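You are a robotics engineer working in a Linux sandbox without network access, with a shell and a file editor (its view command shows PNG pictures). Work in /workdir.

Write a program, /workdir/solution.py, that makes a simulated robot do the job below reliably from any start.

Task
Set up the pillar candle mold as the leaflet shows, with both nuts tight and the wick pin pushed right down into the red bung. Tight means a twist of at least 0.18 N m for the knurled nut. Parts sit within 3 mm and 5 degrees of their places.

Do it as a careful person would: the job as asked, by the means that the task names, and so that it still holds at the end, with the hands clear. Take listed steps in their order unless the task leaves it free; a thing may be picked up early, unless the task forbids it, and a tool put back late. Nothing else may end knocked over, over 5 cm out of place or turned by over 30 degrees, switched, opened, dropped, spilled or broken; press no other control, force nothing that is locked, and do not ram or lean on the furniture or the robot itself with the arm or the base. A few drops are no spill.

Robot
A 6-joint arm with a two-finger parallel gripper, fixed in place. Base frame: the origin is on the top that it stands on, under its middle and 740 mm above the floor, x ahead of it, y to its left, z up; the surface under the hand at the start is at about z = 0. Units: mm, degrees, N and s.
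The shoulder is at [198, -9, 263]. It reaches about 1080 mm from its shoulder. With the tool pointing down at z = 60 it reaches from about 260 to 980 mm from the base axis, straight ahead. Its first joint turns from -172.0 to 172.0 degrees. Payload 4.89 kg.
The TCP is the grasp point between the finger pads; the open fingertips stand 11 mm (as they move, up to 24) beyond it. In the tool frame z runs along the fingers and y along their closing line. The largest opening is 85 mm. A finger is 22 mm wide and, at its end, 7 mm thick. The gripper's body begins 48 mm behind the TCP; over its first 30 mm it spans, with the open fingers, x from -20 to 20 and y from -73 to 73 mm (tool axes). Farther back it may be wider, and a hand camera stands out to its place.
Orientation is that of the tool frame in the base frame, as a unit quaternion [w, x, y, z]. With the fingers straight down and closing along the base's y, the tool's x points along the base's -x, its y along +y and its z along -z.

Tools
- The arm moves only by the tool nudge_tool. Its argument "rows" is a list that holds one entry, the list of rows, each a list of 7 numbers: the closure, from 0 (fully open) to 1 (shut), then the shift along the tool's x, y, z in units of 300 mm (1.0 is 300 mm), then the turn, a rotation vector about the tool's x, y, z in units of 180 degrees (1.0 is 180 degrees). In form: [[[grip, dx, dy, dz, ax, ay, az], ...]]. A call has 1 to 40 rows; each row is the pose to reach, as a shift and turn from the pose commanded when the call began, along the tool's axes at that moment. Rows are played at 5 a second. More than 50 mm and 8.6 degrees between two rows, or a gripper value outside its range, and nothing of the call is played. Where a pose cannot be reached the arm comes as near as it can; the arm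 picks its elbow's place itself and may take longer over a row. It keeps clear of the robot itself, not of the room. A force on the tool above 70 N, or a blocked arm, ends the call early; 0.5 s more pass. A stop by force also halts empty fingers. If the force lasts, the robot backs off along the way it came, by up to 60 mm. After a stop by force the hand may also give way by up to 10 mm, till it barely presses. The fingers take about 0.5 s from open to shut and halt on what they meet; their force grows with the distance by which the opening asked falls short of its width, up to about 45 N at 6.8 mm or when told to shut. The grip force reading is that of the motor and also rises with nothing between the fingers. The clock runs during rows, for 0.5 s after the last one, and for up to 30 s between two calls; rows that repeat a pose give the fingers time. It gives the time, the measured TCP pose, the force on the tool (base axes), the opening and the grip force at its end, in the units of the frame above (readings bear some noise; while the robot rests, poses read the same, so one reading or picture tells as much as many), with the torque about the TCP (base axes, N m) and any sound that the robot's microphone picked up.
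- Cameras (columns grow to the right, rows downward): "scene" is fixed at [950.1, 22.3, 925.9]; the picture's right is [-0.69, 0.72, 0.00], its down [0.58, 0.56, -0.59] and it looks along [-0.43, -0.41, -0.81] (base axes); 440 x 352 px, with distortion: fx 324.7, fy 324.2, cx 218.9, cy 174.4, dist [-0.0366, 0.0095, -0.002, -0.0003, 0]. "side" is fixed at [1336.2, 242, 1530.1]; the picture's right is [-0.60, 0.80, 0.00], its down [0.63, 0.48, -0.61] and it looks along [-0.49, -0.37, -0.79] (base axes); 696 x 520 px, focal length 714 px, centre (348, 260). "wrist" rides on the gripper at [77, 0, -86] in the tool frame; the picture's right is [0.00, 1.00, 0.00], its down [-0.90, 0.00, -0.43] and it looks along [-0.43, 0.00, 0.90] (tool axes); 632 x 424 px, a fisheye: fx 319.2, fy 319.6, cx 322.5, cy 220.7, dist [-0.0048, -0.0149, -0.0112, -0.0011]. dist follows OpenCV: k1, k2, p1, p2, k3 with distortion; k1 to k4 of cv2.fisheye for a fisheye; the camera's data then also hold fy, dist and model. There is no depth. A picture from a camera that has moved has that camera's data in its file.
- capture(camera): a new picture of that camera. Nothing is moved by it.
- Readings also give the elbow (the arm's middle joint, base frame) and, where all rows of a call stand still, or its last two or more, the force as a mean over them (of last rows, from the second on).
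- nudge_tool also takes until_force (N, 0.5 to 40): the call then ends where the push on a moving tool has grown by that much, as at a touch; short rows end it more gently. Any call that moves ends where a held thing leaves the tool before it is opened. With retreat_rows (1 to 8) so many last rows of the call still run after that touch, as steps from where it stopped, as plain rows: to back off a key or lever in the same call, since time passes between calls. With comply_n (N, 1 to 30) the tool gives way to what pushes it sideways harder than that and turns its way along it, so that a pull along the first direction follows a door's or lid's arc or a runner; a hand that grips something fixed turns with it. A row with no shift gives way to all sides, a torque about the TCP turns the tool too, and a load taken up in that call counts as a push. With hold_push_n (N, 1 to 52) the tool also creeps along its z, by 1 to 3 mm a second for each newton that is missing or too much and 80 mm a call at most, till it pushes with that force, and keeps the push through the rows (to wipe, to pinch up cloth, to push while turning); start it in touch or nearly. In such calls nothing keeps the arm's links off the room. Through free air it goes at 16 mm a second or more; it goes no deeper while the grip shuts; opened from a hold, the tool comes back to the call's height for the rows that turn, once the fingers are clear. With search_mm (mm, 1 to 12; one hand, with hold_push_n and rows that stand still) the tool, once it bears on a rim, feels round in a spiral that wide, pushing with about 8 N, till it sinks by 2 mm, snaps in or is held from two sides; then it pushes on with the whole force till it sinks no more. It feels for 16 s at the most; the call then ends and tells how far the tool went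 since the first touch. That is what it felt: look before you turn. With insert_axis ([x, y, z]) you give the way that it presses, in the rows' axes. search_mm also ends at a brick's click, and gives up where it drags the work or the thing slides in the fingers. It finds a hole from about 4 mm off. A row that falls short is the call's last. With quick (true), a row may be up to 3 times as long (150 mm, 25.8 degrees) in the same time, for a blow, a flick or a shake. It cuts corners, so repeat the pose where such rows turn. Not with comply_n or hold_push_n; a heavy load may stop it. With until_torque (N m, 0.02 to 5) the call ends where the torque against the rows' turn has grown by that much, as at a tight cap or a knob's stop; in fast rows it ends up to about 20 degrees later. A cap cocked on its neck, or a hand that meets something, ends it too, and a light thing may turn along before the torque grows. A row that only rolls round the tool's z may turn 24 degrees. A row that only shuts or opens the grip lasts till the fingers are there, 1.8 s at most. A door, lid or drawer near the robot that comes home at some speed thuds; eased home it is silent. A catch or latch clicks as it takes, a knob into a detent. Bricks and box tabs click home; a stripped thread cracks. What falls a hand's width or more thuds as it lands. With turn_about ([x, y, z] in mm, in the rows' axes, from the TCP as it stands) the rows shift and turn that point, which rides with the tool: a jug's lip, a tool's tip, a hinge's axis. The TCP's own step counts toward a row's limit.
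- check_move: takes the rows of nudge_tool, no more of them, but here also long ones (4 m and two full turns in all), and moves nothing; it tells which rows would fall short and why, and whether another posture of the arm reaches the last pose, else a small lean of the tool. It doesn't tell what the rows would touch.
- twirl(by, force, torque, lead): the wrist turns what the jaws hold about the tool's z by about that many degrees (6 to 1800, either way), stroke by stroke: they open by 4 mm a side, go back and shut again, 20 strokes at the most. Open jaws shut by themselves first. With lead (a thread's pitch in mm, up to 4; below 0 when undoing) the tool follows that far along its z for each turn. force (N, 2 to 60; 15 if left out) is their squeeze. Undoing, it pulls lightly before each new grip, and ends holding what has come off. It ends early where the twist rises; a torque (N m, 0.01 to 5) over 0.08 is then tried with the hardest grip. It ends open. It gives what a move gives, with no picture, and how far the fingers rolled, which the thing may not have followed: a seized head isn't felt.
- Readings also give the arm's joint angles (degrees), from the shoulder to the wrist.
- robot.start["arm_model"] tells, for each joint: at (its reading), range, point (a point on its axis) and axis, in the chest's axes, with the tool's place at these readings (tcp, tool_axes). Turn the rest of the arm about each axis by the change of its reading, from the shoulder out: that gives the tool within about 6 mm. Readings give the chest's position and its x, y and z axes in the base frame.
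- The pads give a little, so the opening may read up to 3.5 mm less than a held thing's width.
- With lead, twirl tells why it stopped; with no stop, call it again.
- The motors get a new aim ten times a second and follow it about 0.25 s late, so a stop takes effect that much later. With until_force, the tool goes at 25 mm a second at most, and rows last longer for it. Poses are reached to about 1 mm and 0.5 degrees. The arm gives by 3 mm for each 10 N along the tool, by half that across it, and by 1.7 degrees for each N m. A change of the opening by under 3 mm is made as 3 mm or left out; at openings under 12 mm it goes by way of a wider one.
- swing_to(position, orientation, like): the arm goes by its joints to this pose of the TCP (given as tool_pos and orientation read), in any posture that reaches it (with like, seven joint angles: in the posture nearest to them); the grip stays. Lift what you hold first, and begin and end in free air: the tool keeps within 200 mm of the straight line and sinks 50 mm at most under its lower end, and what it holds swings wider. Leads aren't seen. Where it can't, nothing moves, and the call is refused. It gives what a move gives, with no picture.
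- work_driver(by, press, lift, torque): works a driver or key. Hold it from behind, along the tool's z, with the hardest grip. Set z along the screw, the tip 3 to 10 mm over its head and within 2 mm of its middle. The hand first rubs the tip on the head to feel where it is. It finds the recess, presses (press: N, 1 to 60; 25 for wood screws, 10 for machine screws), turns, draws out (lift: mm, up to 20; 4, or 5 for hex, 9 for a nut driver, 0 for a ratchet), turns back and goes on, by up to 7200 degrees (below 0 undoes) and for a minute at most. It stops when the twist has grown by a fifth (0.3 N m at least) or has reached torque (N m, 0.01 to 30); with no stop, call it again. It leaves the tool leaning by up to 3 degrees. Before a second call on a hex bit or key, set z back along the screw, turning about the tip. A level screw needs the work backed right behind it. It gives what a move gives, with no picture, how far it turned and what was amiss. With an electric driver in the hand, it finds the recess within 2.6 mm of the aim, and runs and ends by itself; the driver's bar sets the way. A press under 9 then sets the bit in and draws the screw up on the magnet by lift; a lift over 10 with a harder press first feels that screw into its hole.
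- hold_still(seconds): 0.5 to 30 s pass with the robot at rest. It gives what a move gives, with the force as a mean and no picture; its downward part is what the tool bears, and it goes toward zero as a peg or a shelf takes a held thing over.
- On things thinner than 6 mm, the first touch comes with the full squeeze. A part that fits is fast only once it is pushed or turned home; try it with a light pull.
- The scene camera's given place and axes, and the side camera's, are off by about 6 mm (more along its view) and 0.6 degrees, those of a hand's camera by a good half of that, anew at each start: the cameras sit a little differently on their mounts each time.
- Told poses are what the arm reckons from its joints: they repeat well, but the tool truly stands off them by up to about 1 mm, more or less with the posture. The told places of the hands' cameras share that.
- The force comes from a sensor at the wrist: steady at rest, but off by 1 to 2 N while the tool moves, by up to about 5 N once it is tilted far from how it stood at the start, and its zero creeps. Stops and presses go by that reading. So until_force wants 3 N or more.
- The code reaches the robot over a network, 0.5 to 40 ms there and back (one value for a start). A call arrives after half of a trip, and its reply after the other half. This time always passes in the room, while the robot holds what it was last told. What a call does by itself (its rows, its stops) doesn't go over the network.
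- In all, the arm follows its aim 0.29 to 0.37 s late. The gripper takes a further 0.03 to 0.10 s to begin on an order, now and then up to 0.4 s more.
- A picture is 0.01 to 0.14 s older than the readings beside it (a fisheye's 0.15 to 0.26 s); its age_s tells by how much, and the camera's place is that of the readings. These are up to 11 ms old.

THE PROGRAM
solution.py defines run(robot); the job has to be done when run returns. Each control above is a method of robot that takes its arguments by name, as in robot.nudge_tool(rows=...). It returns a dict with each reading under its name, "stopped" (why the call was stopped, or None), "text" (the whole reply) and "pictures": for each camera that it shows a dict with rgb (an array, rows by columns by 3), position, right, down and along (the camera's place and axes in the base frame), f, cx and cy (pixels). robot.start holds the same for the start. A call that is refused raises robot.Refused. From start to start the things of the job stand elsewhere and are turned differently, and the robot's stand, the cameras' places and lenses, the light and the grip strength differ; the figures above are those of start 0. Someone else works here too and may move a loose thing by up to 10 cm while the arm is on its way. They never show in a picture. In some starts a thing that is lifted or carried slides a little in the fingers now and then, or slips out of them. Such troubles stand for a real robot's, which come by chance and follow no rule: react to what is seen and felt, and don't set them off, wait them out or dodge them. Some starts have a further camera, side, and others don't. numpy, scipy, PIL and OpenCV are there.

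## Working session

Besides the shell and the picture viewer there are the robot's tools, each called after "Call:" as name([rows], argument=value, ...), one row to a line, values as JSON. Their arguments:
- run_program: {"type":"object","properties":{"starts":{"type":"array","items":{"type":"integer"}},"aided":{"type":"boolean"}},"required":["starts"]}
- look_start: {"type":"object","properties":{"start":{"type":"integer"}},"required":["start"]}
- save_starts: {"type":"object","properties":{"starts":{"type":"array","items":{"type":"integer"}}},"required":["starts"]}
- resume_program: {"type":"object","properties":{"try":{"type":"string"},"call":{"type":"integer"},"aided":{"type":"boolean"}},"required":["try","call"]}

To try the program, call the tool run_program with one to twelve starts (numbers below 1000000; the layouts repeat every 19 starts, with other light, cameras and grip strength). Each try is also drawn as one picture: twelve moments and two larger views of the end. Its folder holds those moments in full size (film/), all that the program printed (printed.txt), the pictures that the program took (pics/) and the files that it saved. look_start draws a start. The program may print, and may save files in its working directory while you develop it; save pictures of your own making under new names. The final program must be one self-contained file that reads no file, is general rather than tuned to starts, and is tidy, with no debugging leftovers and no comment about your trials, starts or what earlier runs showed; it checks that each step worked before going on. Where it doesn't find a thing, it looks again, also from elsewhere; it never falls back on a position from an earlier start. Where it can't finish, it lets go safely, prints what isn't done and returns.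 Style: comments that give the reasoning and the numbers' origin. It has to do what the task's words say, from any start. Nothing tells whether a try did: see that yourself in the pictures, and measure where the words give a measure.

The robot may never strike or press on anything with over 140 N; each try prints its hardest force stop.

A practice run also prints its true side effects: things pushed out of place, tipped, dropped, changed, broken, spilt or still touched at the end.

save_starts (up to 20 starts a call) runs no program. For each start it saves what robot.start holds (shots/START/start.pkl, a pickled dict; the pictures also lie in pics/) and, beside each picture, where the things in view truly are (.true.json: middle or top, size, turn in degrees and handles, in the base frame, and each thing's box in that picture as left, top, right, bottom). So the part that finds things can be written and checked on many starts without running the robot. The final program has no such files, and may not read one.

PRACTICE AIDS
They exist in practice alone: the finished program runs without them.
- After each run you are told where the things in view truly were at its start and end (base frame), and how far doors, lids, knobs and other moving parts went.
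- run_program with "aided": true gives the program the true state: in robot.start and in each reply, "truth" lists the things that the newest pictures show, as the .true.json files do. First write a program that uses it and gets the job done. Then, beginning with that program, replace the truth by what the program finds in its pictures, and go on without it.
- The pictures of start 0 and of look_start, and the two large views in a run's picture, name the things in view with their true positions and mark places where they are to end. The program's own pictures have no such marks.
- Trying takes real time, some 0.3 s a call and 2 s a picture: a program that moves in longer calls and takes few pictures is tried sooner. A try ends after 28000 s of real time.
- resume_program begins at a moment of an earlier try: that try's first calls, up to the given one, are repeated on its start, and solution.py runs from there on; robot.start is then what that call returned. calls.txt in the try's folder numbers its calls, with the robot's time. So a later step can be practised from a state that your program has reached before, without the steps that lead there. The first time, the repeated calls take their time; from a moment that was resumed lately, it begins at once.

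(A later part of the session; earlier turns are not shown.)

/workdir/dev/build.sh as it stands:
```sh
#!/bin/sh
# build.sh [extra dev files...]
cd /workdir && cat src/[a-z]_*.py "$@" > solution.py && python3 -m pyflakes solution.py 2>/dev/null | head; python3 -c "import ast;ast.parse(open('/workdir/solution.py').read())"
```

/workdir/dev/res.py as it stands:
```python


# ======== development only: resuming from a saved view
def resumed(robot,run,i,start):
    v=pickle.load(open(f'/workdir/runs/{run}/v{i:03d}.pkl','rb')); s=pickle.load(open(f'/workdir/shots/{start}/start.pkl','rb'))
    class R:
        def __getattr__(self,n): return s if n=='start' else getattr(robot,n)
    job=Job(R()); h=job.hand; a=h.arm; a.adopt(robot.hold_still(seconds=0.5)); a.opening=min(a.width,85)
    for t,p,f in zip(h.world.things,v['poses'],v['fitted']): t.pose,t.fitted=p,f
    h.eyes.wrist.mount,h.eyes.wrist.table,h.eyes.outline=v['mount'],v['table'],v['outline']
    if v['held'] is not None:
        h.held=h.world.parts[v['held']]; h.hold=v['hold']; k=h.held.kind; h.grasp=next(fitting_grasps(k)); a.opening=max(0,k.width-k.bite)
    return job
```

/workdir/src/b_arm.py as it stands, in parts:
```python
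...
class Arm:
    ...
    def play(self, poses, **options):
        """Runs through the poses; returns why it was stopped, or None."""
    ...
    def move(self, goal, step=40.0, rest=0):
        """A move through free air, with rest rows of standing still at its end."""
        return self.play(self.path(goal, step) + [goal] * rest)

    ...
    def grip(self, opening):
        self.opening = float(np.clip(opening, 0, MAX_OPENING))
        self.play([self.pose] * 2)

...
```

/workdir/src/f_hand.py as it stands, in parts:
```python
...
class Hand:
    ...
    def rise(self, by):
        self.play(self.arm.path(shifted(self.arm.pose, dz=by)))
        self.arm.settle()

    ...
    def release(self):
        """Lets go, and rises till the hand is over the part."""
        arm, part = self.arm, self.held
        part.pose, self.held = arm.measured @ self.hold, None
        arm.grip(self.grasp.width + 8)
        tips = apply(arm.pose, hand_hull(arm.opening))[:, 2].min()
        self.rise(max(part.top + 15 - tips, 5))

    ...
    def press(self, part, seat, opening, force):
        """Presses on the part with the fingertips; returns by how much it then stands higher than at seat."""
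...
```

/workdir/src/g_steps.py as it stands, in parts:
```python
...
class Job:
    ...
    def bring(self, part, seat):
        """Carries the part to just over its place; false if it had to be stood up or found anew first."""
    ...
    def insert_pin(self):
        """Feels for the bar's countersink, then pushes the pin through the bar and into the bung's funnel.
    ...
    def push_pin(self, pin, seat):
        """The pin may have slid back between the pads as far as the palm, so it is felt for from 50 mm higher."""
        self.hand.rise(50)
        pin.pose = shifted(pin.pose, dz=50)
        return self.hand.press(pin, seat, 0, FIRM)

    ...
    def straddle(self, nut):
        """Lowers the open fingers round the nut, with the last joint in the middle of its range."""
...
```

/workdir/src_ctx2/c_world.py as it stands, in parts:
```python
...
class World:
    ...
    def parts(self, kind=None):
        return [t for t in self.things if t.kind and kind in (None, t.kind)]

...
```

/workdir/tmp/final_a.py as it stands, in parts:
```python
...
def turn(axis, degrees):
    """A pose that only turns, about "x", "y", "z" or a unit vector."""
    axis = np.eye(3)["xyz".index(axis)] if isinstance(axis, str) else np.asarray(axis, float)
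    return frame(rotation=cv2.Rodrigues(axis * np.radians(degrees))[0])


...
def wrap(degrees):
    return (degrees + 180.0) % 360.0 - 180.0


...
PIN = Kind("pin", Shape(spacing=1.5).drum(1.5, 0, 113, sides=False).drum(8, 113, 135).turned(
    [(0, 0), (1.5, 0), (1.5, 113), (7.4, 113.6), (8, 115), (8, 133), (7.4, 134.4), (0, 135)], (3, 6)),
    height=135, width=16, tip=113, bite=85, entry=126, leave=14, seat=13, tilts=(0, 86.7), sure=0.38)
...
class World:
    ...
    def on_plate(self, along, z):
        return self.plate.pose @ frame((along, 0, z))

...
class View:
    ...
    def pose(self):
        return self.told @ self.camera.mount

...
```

Call:
run_program(starts=[2000,2001,2003,2006,2007,2009], aided=true)

```text
start 2000: the program ran to its end; ended at 806 s after 413 calls; force stops 0; side effects: none; picture: runs/050_start2000/film.png
truly, at the start (base frame, mm): silicone bung middle [508.0, -227.0, 9.0], turned 178.0 degrees; clear mold tube middle [588.0, -313.0, 45.0], turned 100.0 degrees; pouring collar middle [722.0, -308.0, 11.0], turned -160.0 degrees; clamp bar middle [167.0, -261.0, 5.0], turned 53.0 degrees; wick pin middle [201.0, -415.0, 73.0], turned 180.0 degrees; knurled nut middle [291.0, -243.0, 8.0], turned 33.0 degrees; knurled nut middle [270.0, -369.0, 8.0], turned -172.0 degrees; leaflet middle [399.0, -555.0, 133.0], turned -180.0 degrees
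truly, at the end (base frame, mm): silicone bung middle [400.0, -334.0, 17.0], turned 160.0 degrees; clear mold tube middle [400.0, -334.0, 57.0], turned 98.0 degrees; pouring collar middle [400.0, -334.0, 105.0], turned 169.0 degrees; clamp bar middle [400.0, -334.0, 121.0], turned 179.0 degrees; wick pin middle [400.0, -334.0, 81.0], turned -156.0 degrees; knurled nut middle [344.0, -334.0, 134.0], turned -44.0 degrees; knurled nut middle [456.0, -334.0, 134.0], turned -50.0 degrees; leaflet middle [399.0, -555.0, 133.0], turned -180.0 degrees

start 2001: the program ran to its end; ended at 839 s after 415 calls; force stops 0; side effects: none; picture: runs/050_start2001/film.png
truly, at the start (base frame, mm): silicone bung middle [427.0, -218.0, 9.0], turned -89.0 degrees; clear mold tube middle [627.0, -164.0, 45.0], turned 141.0 degrees; pouring collar middle [525.0, -298.0, 11.0], turned -179.0 degrees; clamp bar middle [657.0, -436.0, 5.0], turned 163.0 degrees; wick pin middle [788.0, -343.0, 73.0], turned -45.0 degrees; knurled nut middle [665.0, -335.0, 8.0], turned -165.0 degrees; knurled nut middle [826.0, -542.0, 8.0], turned -7.0 degrees
truly, at the end (base frame, mm): silicone bung middle [590.0, -259.0, 17.0], turned -141.0 degrees; clear mold tube middle [590.0, -259.0, 57.0], turned 131.0 degrees; pouring collar middle [590.0, -258.0, 105.0], turned 121.0 degrees; clamp bar middle [590.0, -258.0, 121.0], turned 135.0 degrees; wick pin middle [590.0, -258.0, 81.0], turned -44.0 degrees; knurled nut middle [629.0, -298.0, 134.0], turned -37.0 degrees; knurled nut middle [550.0, -219.0, 134.0], turned 54.0 degrees; leaflet middle [750.0, -56.0, 133.0], turned -50.0 degrees

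start 2003: the program ran to its end; ended at 790 s after 398 calls; force stops 0; side effects: none; picture: runs/050_start2003/film.png
truly, at the start (base frame, mm): silicone bung middle [738.0, -127.0, 9.0], turned 61.0 degrees; clear mold tube middle [513.0, -216.0, 45.0], turned -158.0 degrees; pouring collar middle [849.0, -133.0, 11.0], turned -50.0 degrees; clamp bar middle [307.0, -220.0, 5.0], turned -158.0 degrees; wick pin middle [351.0, -365.0, 73.0], turned 180.0 degrees; knurled nut middle [413.0, -233.0, 8.0], turned 105.0 degrees; knurled nut middle [244.0, -297.0, 8.0], turned 156.0 degrees
truly, at the end (base frame, mm): silicone bung middle [550.0, -283.0, 17.0], turned 26.0 degrees; clear mold tube middle [550.0, -283.0, 57.0], turned -131.0 degrees; pouring collar middle [550.0, -283.0, 105.0], turned -64.0 degrees; clamp bar middle [549.0, -283.0, 121.0], turned 180.0 degrees; wick pin middle [550.0, -284.0, 81.0], turned -161.0 degrees; knurled nut middle [606.0, -284.0, 134.0], turned 108.0 degrees; knurled nut middle [494.0, -284.0, 134.0], turned 119.0 degrees; leaflet middle [669.0, -479.0, 133.0], turned 171.0 degrees

start 2006: the program ran to its end; ended at 772 s after 382 calls; force stops 0; side effects: none; picture: runs/050_start2006/film.png
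truly, at the start (base frame, mm): silicone bung middle [739.0, -335.0, 9.0], turned 14.0 degrees; clear mold tube middle [643.0, -324.0, 45.0], turned 90.0 degrees; pouring collar middle [533.0, -182.0, 11.0], turned -61.0 degrees; clamp bar middle [336.0, -210.0, 5.0], turned 163.0 degrees; wick pin middle [301.0, -415.0, 73.0], turned 180.0 degrees; knurled nut middle [232.0, -290.0, 8.0], turned 69.0 degrees; knurled nut middle [137.0, -346.0, 8.0], turned 23.0 degrees; leaflet middle [475.0, -601.0, 133.0], turned -173.0 degrees; short cream pillar candle middle [-67.0, -652.0, 30.0], turned 165.0 degrees
truly, at the end (base frame, mm): silicone bung middle [500.0, -334.0, 17.0], turned 20.0 degrees; clear mold tube middle [499.0, -333.0, 57.0], turned 92.0 degrees; pouring collar middle [500.0, -333.0, 105.0], turned -71.0 degrees; clamp bar middle [500.0, -334.0, 121.0], turned 180.0 degrees; wick pin middle [500.0, -333.0, 80.0], turned -149.0 degrees; knurled nut middle [556.0, -334.0, 134.0], turned 158.0 degrees; knurled nut middle [444.0, -334.0, 134.0], turned 5.0 degrees; leaflet middle [475.0, -601.0, 133.0], turned -173.0 degrees

start 2007: the program ran to its end; ended at 768 s after 381 calls; force stops 0; side effects: none; picture: runs/050_start2007/film.png
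truly, at the start (base frame, mm): silicone bung middle [797.0, -179.0, 9.0], turned 57.0 degrees; clear mold tube middle [908.0, -321.0, 45.0], turned 164.0 degrees; pouring collar middle [814.0, -384.0, 11.0], turned -100.0 degrees; clamp bar middle [496.0, -256.0, 5.0], turned -6.0 degrees; wick pin middle [401.0, -415.0, 73.0], turned 180.0 degrees; knurled nut middle [464.0, -366.0, 8.0], turned 24.0 degrees; knurled nut middle [384.0, -315.0, 8.0], turned 44.0 degrees
truly, at the end (base frame, mm): silicone bung middle [600.0, -334.0, 17.0], turned 37.0 degrees; clear mold tube middle [599.0, -334.0, 57.0], turned 168.0 degrees; pouring collar middle [599.0, -334.0, 105.0], turned -102.0 degrees; clamp bar middle [600.0, -334.0, 121.0], turned 0.0 degrees; wick pin middle [599.0, -334.0, 80.0], turned -160.0 degrees; knurled nut middle [656.0, -334.0, 134.0], turned -62.0 degrees; knurled nut middle [544.0, -334.0, 134.0], turned -12.0 degrees; leaflet middle [574.0, -630.0, 133.0], turned 180.0 degrees

start 2009: the program ran to its end; ended at 775 s after 388 calls; force stops 0; side effects: none; picture: runs/050_start2009/film.png
truly, at the start (base frame, mm): silicone bung middle [571.0, -321.0, 9.0], turned -47.0 degrees; clear mold tube middle [495.0, -46.0, 45.0], turned -77.0 degrees; pouring collar middle [445.0, -263.0, 11.0], turned 31.0 degrees; clamp bar middle [569.0, -184.0, 5.0], turned -41.0 degrees; wick pin middle [859.0, -272.0, 73.0], turned -45.0 degrees; knurled nut middle [963.0, -282.0, 8.0], turned 100.0 degrees; knurled nut middle [810.0, -352.0, 8.0], turned 156.0 degrees; leaflet middle [831.0, -33.0, 133.0], turned -52.0 degrees
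truly, at the end (base frame, mm): silicone bung middle [660.0, -189.0, 17.0], turned -16.0 degrees; clear mold tube middle [660.0, -189.0, 57.0], turned -82.0 degrees; pouring collar middle [659.0, -189.0, 105.0], turned 45.0 degrees; clamp bar middle [660.0, -188.0, 121.0], turned -45.0 degrees; wick pin middle [660.0, -188.0, 81.0], turned -41.0 degrees; knurled nut middle [700.0, -228.0, 134.0], turned -35.0 degrees; knurled nut middle [621.0, -149.0, 134.0], turned -174.0 degrees; leaflet middle [831.0, -33.0, 133.0], turned -52.0 degrees
```

```bash
cd /workdir; for d in runs/050*; do echo $d; grep -E "wring" $d/log.txt | awk '{printf "%s/%s ", $3, $5}'; echo; grep -E "TWIST|RAISE|press pin" $d/log.txt | cut -c1-130; done
```

```text
runs/050_start2000
0.65/18.00 0.36/12.00 0.63/18.00 0.36/24.00 
 775 press pin over 0.05 v50 err[ 1.2  0.3 -0.5] tilt0/0
 784 TWIST 0.18:5 0.19:10
 802 TWIST 0.05:-0 -0.09:-0 0.59:-0 0.52:1 0.45:1 0.36:2 0.26:2
runs/050_start2001
0.48/36.00 0.36/18.00 0.47/36.00 0.38/24.00 
 805 press pin over -0.45 v50 err[-0.2 -0.1  0.5] tilt0/0
 818 TWIST 0.14:-0 0.02:-0 -0.06:-0 0.17:2 0.28:6 0.30:12
 836 TWIST 0.28:-0 0.19:-0 0.10:-0 0.03:-0 0.14:-0 0.46:1 0.38:1
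runs/050_start2003
0.51/6.00 0.35/66.00 0.52/6.00 0.39/24.00 
 763 press pin over -0.65 v53 err[ 0.9  0.7 -0.5] tilt1/0
 774 TWIST 0.08:2 -0.04:3 0.14:3 0.20:9
 786 TWIST 0.64:5 0.55:10
runs/050_start2006
0.42/24.00 0.35/42.00 0.42/24.00 0.34/12.00 
 744 press pin over 0.15 v50 err[ 0.1 -0.6  0.5] tilt0/0
 752 TWIST 0.33:5 0.31:11
 768 TWIST 0.12:-0 -0.09:-0 -0.09:-0 0.66:-0 0.52:1 0.39:1 0.33:1
runs/050_start2007
0.44/6.00 0.45/6.00 0.60/6.00 0.57/6.00 
 740 press pin over -0.05 v52 err[ 0.9 -1.2  0.5] tilt0/0
 748 TWIST 0.41:5 0.43:10
 765 TWIST 0.61:-0 0.43:-0 0.37:-0 0.26:-0 0.14:-0 0.00:-0 -0.15:-0
runs/050_start2009
0.41/6.00 0.38/30.00 0.41/6.00 0.42/36.00 
 746 press pin over -0.55 v50 err[ 0.9 -0.6  0.5] tilt0/0
 755 TWIST 0.17:5 0.19:11
 771 TWIST 0.45:1 0.34:1 0.25:1 0.10:1 -0.01:1 0.16:1 0.65:2
```

```bash
cd /workdir; grep -E "twirl|wring|press nut|plan pin" runs/050_start2000/log.txt | cut -c1-70; grep -n check_move runs/050_start2000/calls.txt | tail -3; cat > tmp/r1.py <<'EOF'

import pickle
def run(robot):
    job=resumed(robot,'050_start2000',45,2000); h=job.hand; a=h.arm
    for nut in h.world.parts[4:6]:
        job.straddle(nut)
        def yaw():
            ts=[t for t in robot.capture(camera='wrist')['truth'] if t['name']=='knurled nut']
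            return min(ts,key=lambda t:np.linalg.norm(np.array(t['centre'][:2])-nut.pose[:2,3]))['yaw']
        y0=yaw(); print('nut',y0)
        for rep in range(2):
            a.grip(0); out=[]
            for k in range(16):
                a.play([a.pose@turn('z',2.5)]); r=a.reading
                out.append(f"{-wrap(yaw()-y0):.0f}:{r['wrist_torque'][2]:.2f}")
            print('w',a.width,*out); a.grip(38); a.move(a.pose@turn('z',-25))
        h.rise(50)
EOF
dev/build.sh dev/res.py tmp/r1.py
```

```text
 291 press nut over -0.05 v36 err[1.2 0.3 0. ] tilt0/0
 359 twirl 1070.00 None 
 420 twirl 880.00 None 
 454 press nut over -0.05 v42 err[1.2 0.4 0. ] tilt0/0
 522 twirl 1070.00 None 
 584 twirl 900.00 None 
 618 twirl 256.00 the twist at the wrist rose to the torque asked for 
 625 press nut over -0.25 v43 err[1.2 0.4 0. ] tilt0/0
 646 twirl 112.00 the twist at the wrist rose to the torque asked for 
 653 press nut over 0.15 v44 err[1.2 0.3 0. ] tilt0/0
 664 wring 0.65 rolled 18.00
 674 wring 0.36 rolled 12.00
 685 wring 0.63 rolled 18.00
 697 wring 0.36 rolled 24.00
 700 plan pin (0.0, 30.0, 'lean', 0, 0) 0.2s
333:333 700.0 s check_move
334:334 700.0 s check_move
335:335 700.1 s check_move
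```

Call:
resume_program(try="050_start2000", call=335, aided=true)

```text
start 2000: the program ran to its end; ended at 792 s after 150 calls; force stops 0; side effects: none; picture: runs/051_start2000/film.png
truly, at the start (base frame, mm): silicone bung middle [508.0, -227.0, 9.0], turned 178.0 degrees; clear mold tube middle [588.0, -313.0, 45.0], turned 100.0 degrees; pouring collar middle [722.0, -308.0, 11.0], turned -160.0 degrees; clamp bar middle [167.0, -261.0, 5.0], turned 53.0 degrees; wick pin middle [201.0, -415.0, 73.0], turned 180.0 degrees; knurled nut middle [291.0, -243.0, 8.0], turned 33.0 degrees; knurled nut middle [270.0, -369.0, 8.0], turned -172.0 degrees; leaflet middle [399.0, -555.0, 133.0], turned -180.0 degrees
truly, at the end (base frame, mm): silicone bung middle [400.0, -334.0, 17.0], turned 160.0 degrees; clear mold tube middle [400.0, -335.0, 57.0], turned 98.0 degrees; pouring collar middle [400.0, -334.0, 105.0], turned 169.0 degrees; clamp bar middle [400.0, -334.0, 121.0], turned 179.0 degrees; wick pin middle [201.0, -415.0, 73.0], turned 180.0 degrees; knurled nut middle [344.0, -334.0, 134.0], turned -44.0 degrees; knurled nut middle [456.0, -334.0, 134.0], turned -69.0 degrees; leaflet middle [399.0, -555.0, 133.0], turned -180.0 degrees
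nut -40.0
w 26.0 -0:0.26 -0:0.19 -0:0.16 1:0.15 1:0.09 1:0.05 1:0.02 1:-0.07 1:0.16 2:0.28 4:0.31 6:0.41 8:0.41 11:0.38 13:0.43 15:0.43
w 26.0 15:0.26 15:0.24 15:0.17 15:0.11 15:0.08 15:0.06 15:-0.02 15:-0.06 15:0.22 16:0.45 18:0.45 20:0.43 23:0.47 25:0.49 27:0.48 29:0.50
nut -42.0
w 27.9 -0:0.10 -0:0.05 -0:0.05 -0:-0.06 -0:-0.09 -0:0.31 -0:0.59 -0:0.61 -0:0.53 -0:0.52 -0:0.49 -0:0.45 1:0.36 1:0.36 1:0.33 1:0.27
w 26.8 1:0.48 1:0.63 1:0.47 1:0.55 1:0.43 1:0.45 2:0.43 2:0.36 2:0.33 2:0.29 2:0.23 2:0.20 2:0.16 2:0.11 2:0.08 2:0.02
```

```bash
cd /workdir; cat > tmp/r1.py <<'EOF'

import pickle
def run(robot):
    job=resumed(robot,'050_start2000',45,2000); h=job.hand; a=h.arm; P=h.world.parts
    def test(tag,nut=P[4]):
        job.straddle(nut)
        def yaw():
            ts=[t for t in robot.capture(camera='wrist')['truth'] if t['name']=='knurled nut']
            return min(ts,key=lambda t:np.linalg.norm(np.array(t['centre'][:2])-nut.pose[:2,3]))['yaw']
        y0=yaw(); a.grip(0); out=[]
        for k in range(20):
            a.play([a.pose@turn('z',3)]); r=a.reading; y=-wrap(yaw()-y0)
            out.append(f"{y:.0f}:{r['wrist_torque'][2]:.2f}")
            if y>=5: break
        print(tag,y0,*out[-5:]); a.grip(38); h.rise(40)
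    for _ in range(3): robot.hold_still(seconds=30)
    test('waited')
    bar=P[3]
    h.press(bar,bar.pose,0,16); test('bar16')
    h.press(bar,bar.pose,0,50); test('bar50')
    pin=P[6]; seat=h.world.on_plate(0,PIN.seat)
    job.bring(pin,seat); job.insert_pin(); h.release(); h.rise(60); test('inserted')
    job.push_pin(pin,seat); pin.pose=seat; test('pushed')
    test('again')
EOF
dev/build.sh dev/res.py tmp/r1.py
```

```text
(no output)
```

Call:
resume_program(try="050_start2000", call=335, aided=true)

```text
start 2000: the program ran to its end; ended at 979 s after 179 calls; force stops 0; side effects: none; picture: runs/052_start2000/film.png
truly, at the start (base frame, mm): silicone bung middle [508.0, -227.0, 9.0], turned 178.0 degrees; clear mold tube middle [588.0, -313.0, 45.0], turned 100.0 degrees; pouring collar middle [722.0, -308.0, 11.0], turned -160.0 degrees; clamp bar middle [167.0, -261.0, 5.0], turned 53.0 degrees; wick pin middle [201.0, -415.0, 73.0], turned 180.0 degrees; knurled nut middle [291.0, -243.0, 8.0], turned 33.0 degrees; knurled nut middle [270.0, -369.0, 8.0], turned -172.0 degrees; leaflet middle [399.0, -555.0, 133.0], turned -180.0 degrees
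truly, at the end (base frame, mm): silicone bung middle [400.0, -334.0, 17.0], turned 160.0 degrees; clear mold tube middle [400.0, -335.0, 57.0], turned 98.0 degrees; pouring collar middle [400.0, -334.0, 105.0], turned 169.0 degrees; clamp bar middle [400.0, -334.0, 121.0], turned 179.0 degrees; wick pin middle [400.0, -334.0, 81.0], turned -159.0 degrees; knurled nut middle [344.0, -334.0, 134.0], turned -42.0 degrees; knurled nut middle [456.0, -334.0, 134.0], turned -74.0 degrees; leaflet middle [399.0, -555.0, 133.0], turned -180.0 degrees
waited -40.0 1:-0.08 1:-0.04 1:0.28 3:0.39 6:0.38
bar16 -46.0 2:0.02 2:-0.05 2:0.20 3:0.38 6:0.41
bar50 -51.0 3:0.39 5:0.42
inserted -56.0 3:0.23 6:0.23
pushed -61.0 3:0.24 6:0.22
again -67.0 -1:0.14 1:0.26 4:0.27 7:0.29
```

```bash
cd /workdir && cat src/g_steps.py
```

```text
# ---------------------------------------------------------------- the job

FIRM = 51.0     # N; push fits take up to 45 N, and the arm stops itself at 70 N
TIGHT = 0.18    # N m, as the task says
TWIST = 0.33    # N m; well over that, and well under the 0.6 N m at which the pads slide on a nut
STARTED = 132   # height of a nut's foot when its thread meets the stud's


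class Job:
    """The leaflet's steps."""

    def __init__(self, robot):
        self.hand = Hand(robot)
        self.arm, self.world = self.hand.arm, self.hand.world

    def run(self):
        hand = self.hand
        hand.survey()
        bung, tube, collar, bar, first, second, pin = self.world.parts
        self.fit(bung, lambda: self.insert(8, 3), lambda seat: hand.press(bung, seat, 0, FIRM))
        self.fit(tube, lambda: self.insert(12, 4), lambda seat: self.push_tube(tube, seat))
        self.fit(collar, lambda: self.insert(6, 3), lambda seat: hand.press(collar, seat, 46, 12))
        self.fit(bar, lambda: self.insert(6, 4), lambda seat: hand.press(bar, seat, 0, 8))
        self.start_nut(first, -STUD_SPAN)
        # Tightening one nut alone would tip the bar, so the first stops 0.6 of its 6 turns short.
        self.screw(first, 1950)
        self.start_nut(second, STUD_SPAN)
        self.run_down(second)
        self.run_down(first)
        # Each nut's pull eases the other's, so both are gone over twice.
        for nut in (second, first, second, first):
            self.tighten(nut)
        self.fit(pin, self.insert_pin, lambda seat: self.push_pin(pin, seat))

    def fit(self, part, insert, push, along=0.0, z=None):
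        """Takes the part to its place on the plate and seats it there, starting over when it gets away.

        insert puts the held part in; push drives it home and tells by how much it still stands high."""
        hand, kind = self.hand, part.kind
        seat = self.world.on_plate(along, z or kind.seat)
        for _ in range(12):
            try:
                entered = distance(part.pose, seat) < 3 and part.pose[2, 3] < kind.entry - 3 and lean_of(part.pose) < 5
                if not entered:
                    if not self.bring(part, seat):
                        continue
                    insert()
                    hand.release()
                over = push(seat)
                if abs(over) > 2:
                    raise Slipped(f"the {kind.name} stands {over:.0f} mm off its seat")
                part.pose, part.fitted = seat, True
                return
            except Slipped:
                if hand.held:
                    hand.let_go()
                hand.search(part)
        raise Trouble(f"the {kind.name} could not be fitted")

    def bring(self, part, seat):
        """Carries the part to just over its place; false if it had to be stood up or found anew first."""
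        hand, kind = self.hand, part.kind
        fallen = lean_of(part.pose) > 8
        goals = (BAR if kind is BAR else NUT).alike(at_height(seat, kind.leave), 15)
        # The pin cannot stand on the table, so it goes in with whatever hold it was picked up by.
        grasps = fitting_grasps(kind) if not fallen else turning_grasps(kind) if kind is PIN else []
        plan = hand.plan(part, grasps, goals)
        if plan is None:
            hand.set_upright(part)
            return False
        grasp, planned, goal = plan
        if not hand.fetch(part, grasp, planned):
            return False
        for z in sorted({max(kind.entry, STUD_TOP) + 15, kind.entry + 12}, reverse=True):
            hand.carry(at_height(goal, z))
        return True

    def insert(self, force, reach):
        """Lowers the held part in. One that stays on the rim is felt round by up to reach mm."""
        hand, kind = self.hand, self.hand.held.kind

        def on_rim():
            return hand.lower(kind.leave - 1, force) and hand.foot > kind.entry - 2.5

        if on_rim():
            self.arm.grope(reach)
            if on_rim():
                hand.rise(25)
                raise Slipped(f"the {kind.name} does not go in")

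    def insert_pin(self):
        """Feels for the bar's countersink, then pushes the pin through the bar and into the bung's funnel.

        Its head is known well, but not how far it has swung in the pads. So the hand is swung about the head
        between light pecks: 3 degrees move the tip by 6.5 mm, and the countersink is 8 mm wide and 3 mm deep."""
        hand, arm = self.hand, self.arm
        tool, aim, feet = arm.pose, arm.pose @ hand.hold, {}
        head = frame(apply(aim, PIN.shape.bulk), tool[:3, :3])

        def swing_to(degrees):
            hand.play(arm.path(nudged(tool, (0, 0, 0, 0, degrees, 0), head)))
            hand.hold = inverse(arm.pose) @ aim

        for swing in (0, 3, -3, 6, -6, 9, -9):
            swing_to(swing)
            if hand.lower(PIN.entry - 10, 5):
                feet[swing] = hand.foot
            hand.rise(tool[2, 3] - arm.pose[2, 3])
            if feet and max(feet.values()) - min(feet.values()) > 1.5:
                break
        else:
            raise Slipped("the pin does not find the hole in the bar")
        swing_to(min(feet, key=feet.get))
        # The hole grips it with some 15 N, under which the arm gives by up to 8 mm.
        if hand.lower(PIN.entry - 20, 26, 1.5) and hand.foot > PIN.entry - 10:
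            hand.rise(30)
            raise Slipped("the pin sticks in the bar")
        hand.lower(PIN.leave - 1, 12, 4)

    def push_pin(self, pin, seat):
        """The pin may have slid back between the pads as far as the palm, so it is felt for from 50 mm higher."""
        self.hand.rise(50)
        pin.pose = shifted(pin.pose, dz=50)
        return self.hand.press(pin, seat, 0, FIRM)

    def push_tube(self, tube, seat):
        """Fingertips curl off the thin rim under a firm push, and the pads slide at some 25 N.

        So the tube is taken deep: 50 mm over the fingertips, the fingers' links bear on its rim."""
        hand, arm = self.hand, self.arm
        arm.opening = TUBE.width + 8
        tool = hand.straight_over(tube, apply(seat, (0, 0, TUBE.height - 50 + fingertip(TUBE.width))))
        deep = shifted(tool, dz=tube.pose[2, 3] - TUBE.seat + 3)
        hand.travel(shifted(deep, dz=58), 0)
        arm.feel(deep[2, 3], 5, 5)
        arm.grip(0)
        arm.bear_down(FIRM, tool[2, 3] - 5)
        hand.ease()
        arm.grip(TUBE.width + 8)
        hand.rise(60)
        return hand.press(tube, seat, 42, 0)

    def start_nut(self, nut, along):
        self.fit(nut, lambda: self.insert(5, 4), lambda seat: self.hand.press(nut, seat, 0, 0), along, STARTED)

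    def straddle(self, nut):
        """Lowers the open fingers round the nut, with the last joint in the middle of its range."""
        hand, arm = self.hand, self.arm
        arm.opening = NUT.width + 10
        yaw = hand.kinematics.bearing(nut.pose) + 180
        tool = hanging(apply(nut.pose, (0, 0, NUT.tip + fingertip(NUT.width))), yaw)
        hand.travel(shifted(tool, dz=25), 0)
        arm.feel(tool[2, 3], 5, 5)

    def screw(self, nut, degrees):
        """Spins the nut down by that much at most; true if it stopped for the rising twist."""
        self.straddle(nut)
        done, stopped = 0, None
        while degrees - done > 30 and not stopped:
            rolled, stopped = self.arm.twirl(min(degrees - done, 1800), TWIST, 1.0)  # the pitch is 1 mm
            done += abs(rolled)
        nut.pose = at_height(nut.pose, max(NUT.seat, nut.pose[2, 3] - done / 360))
        self.hand.rise(30)
        return bool(stopped)

    def run_down(self, nut):
        """The twist has to rise with the nut down on the bar, and not before, as on a crossed thread."""
        if not self.screw(nut, 3600):
            raise Trouble("a nut does not run down its stud")
        nut.pose = at_height(nut.pose, NUT.seat)
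        if self.hand.press(nut, nut.pose, 0, 0) > 2.5:
            raise Trouble("a nut is stuck above the bar")

    def tighten(self, nut):
        """Spinning stops at a passing peak, when the nut holds only about half of it. The rest is done slowly."""
        for _ in range(3):
            self.straddle(nut)
            held = self.arm.wring(TWIST)
            self.arm.grip(NUT.width + 10)
            self.hand.rise(30)
            if held >= TWIST:
                return
        if held < 1.2 * TIGHT:  # weak pads may slide before TWIST
            raise Trouble("a nut does not get tight")


def run(robot):
    job = Job(robot)
    try:
        job.run()
    except Exception as trouble:  # whatever went wrong, the hand has to end empty and clear
        missing = ", ".join(part.kind.name for part in job.world.parts if not part.fitted)
        print(f"Not done: {trouble}. Still to be fitted: {missing}.")
    with contextlib.suppress(Trouble, robot.Refused):
        job.hand.withdraw()
```

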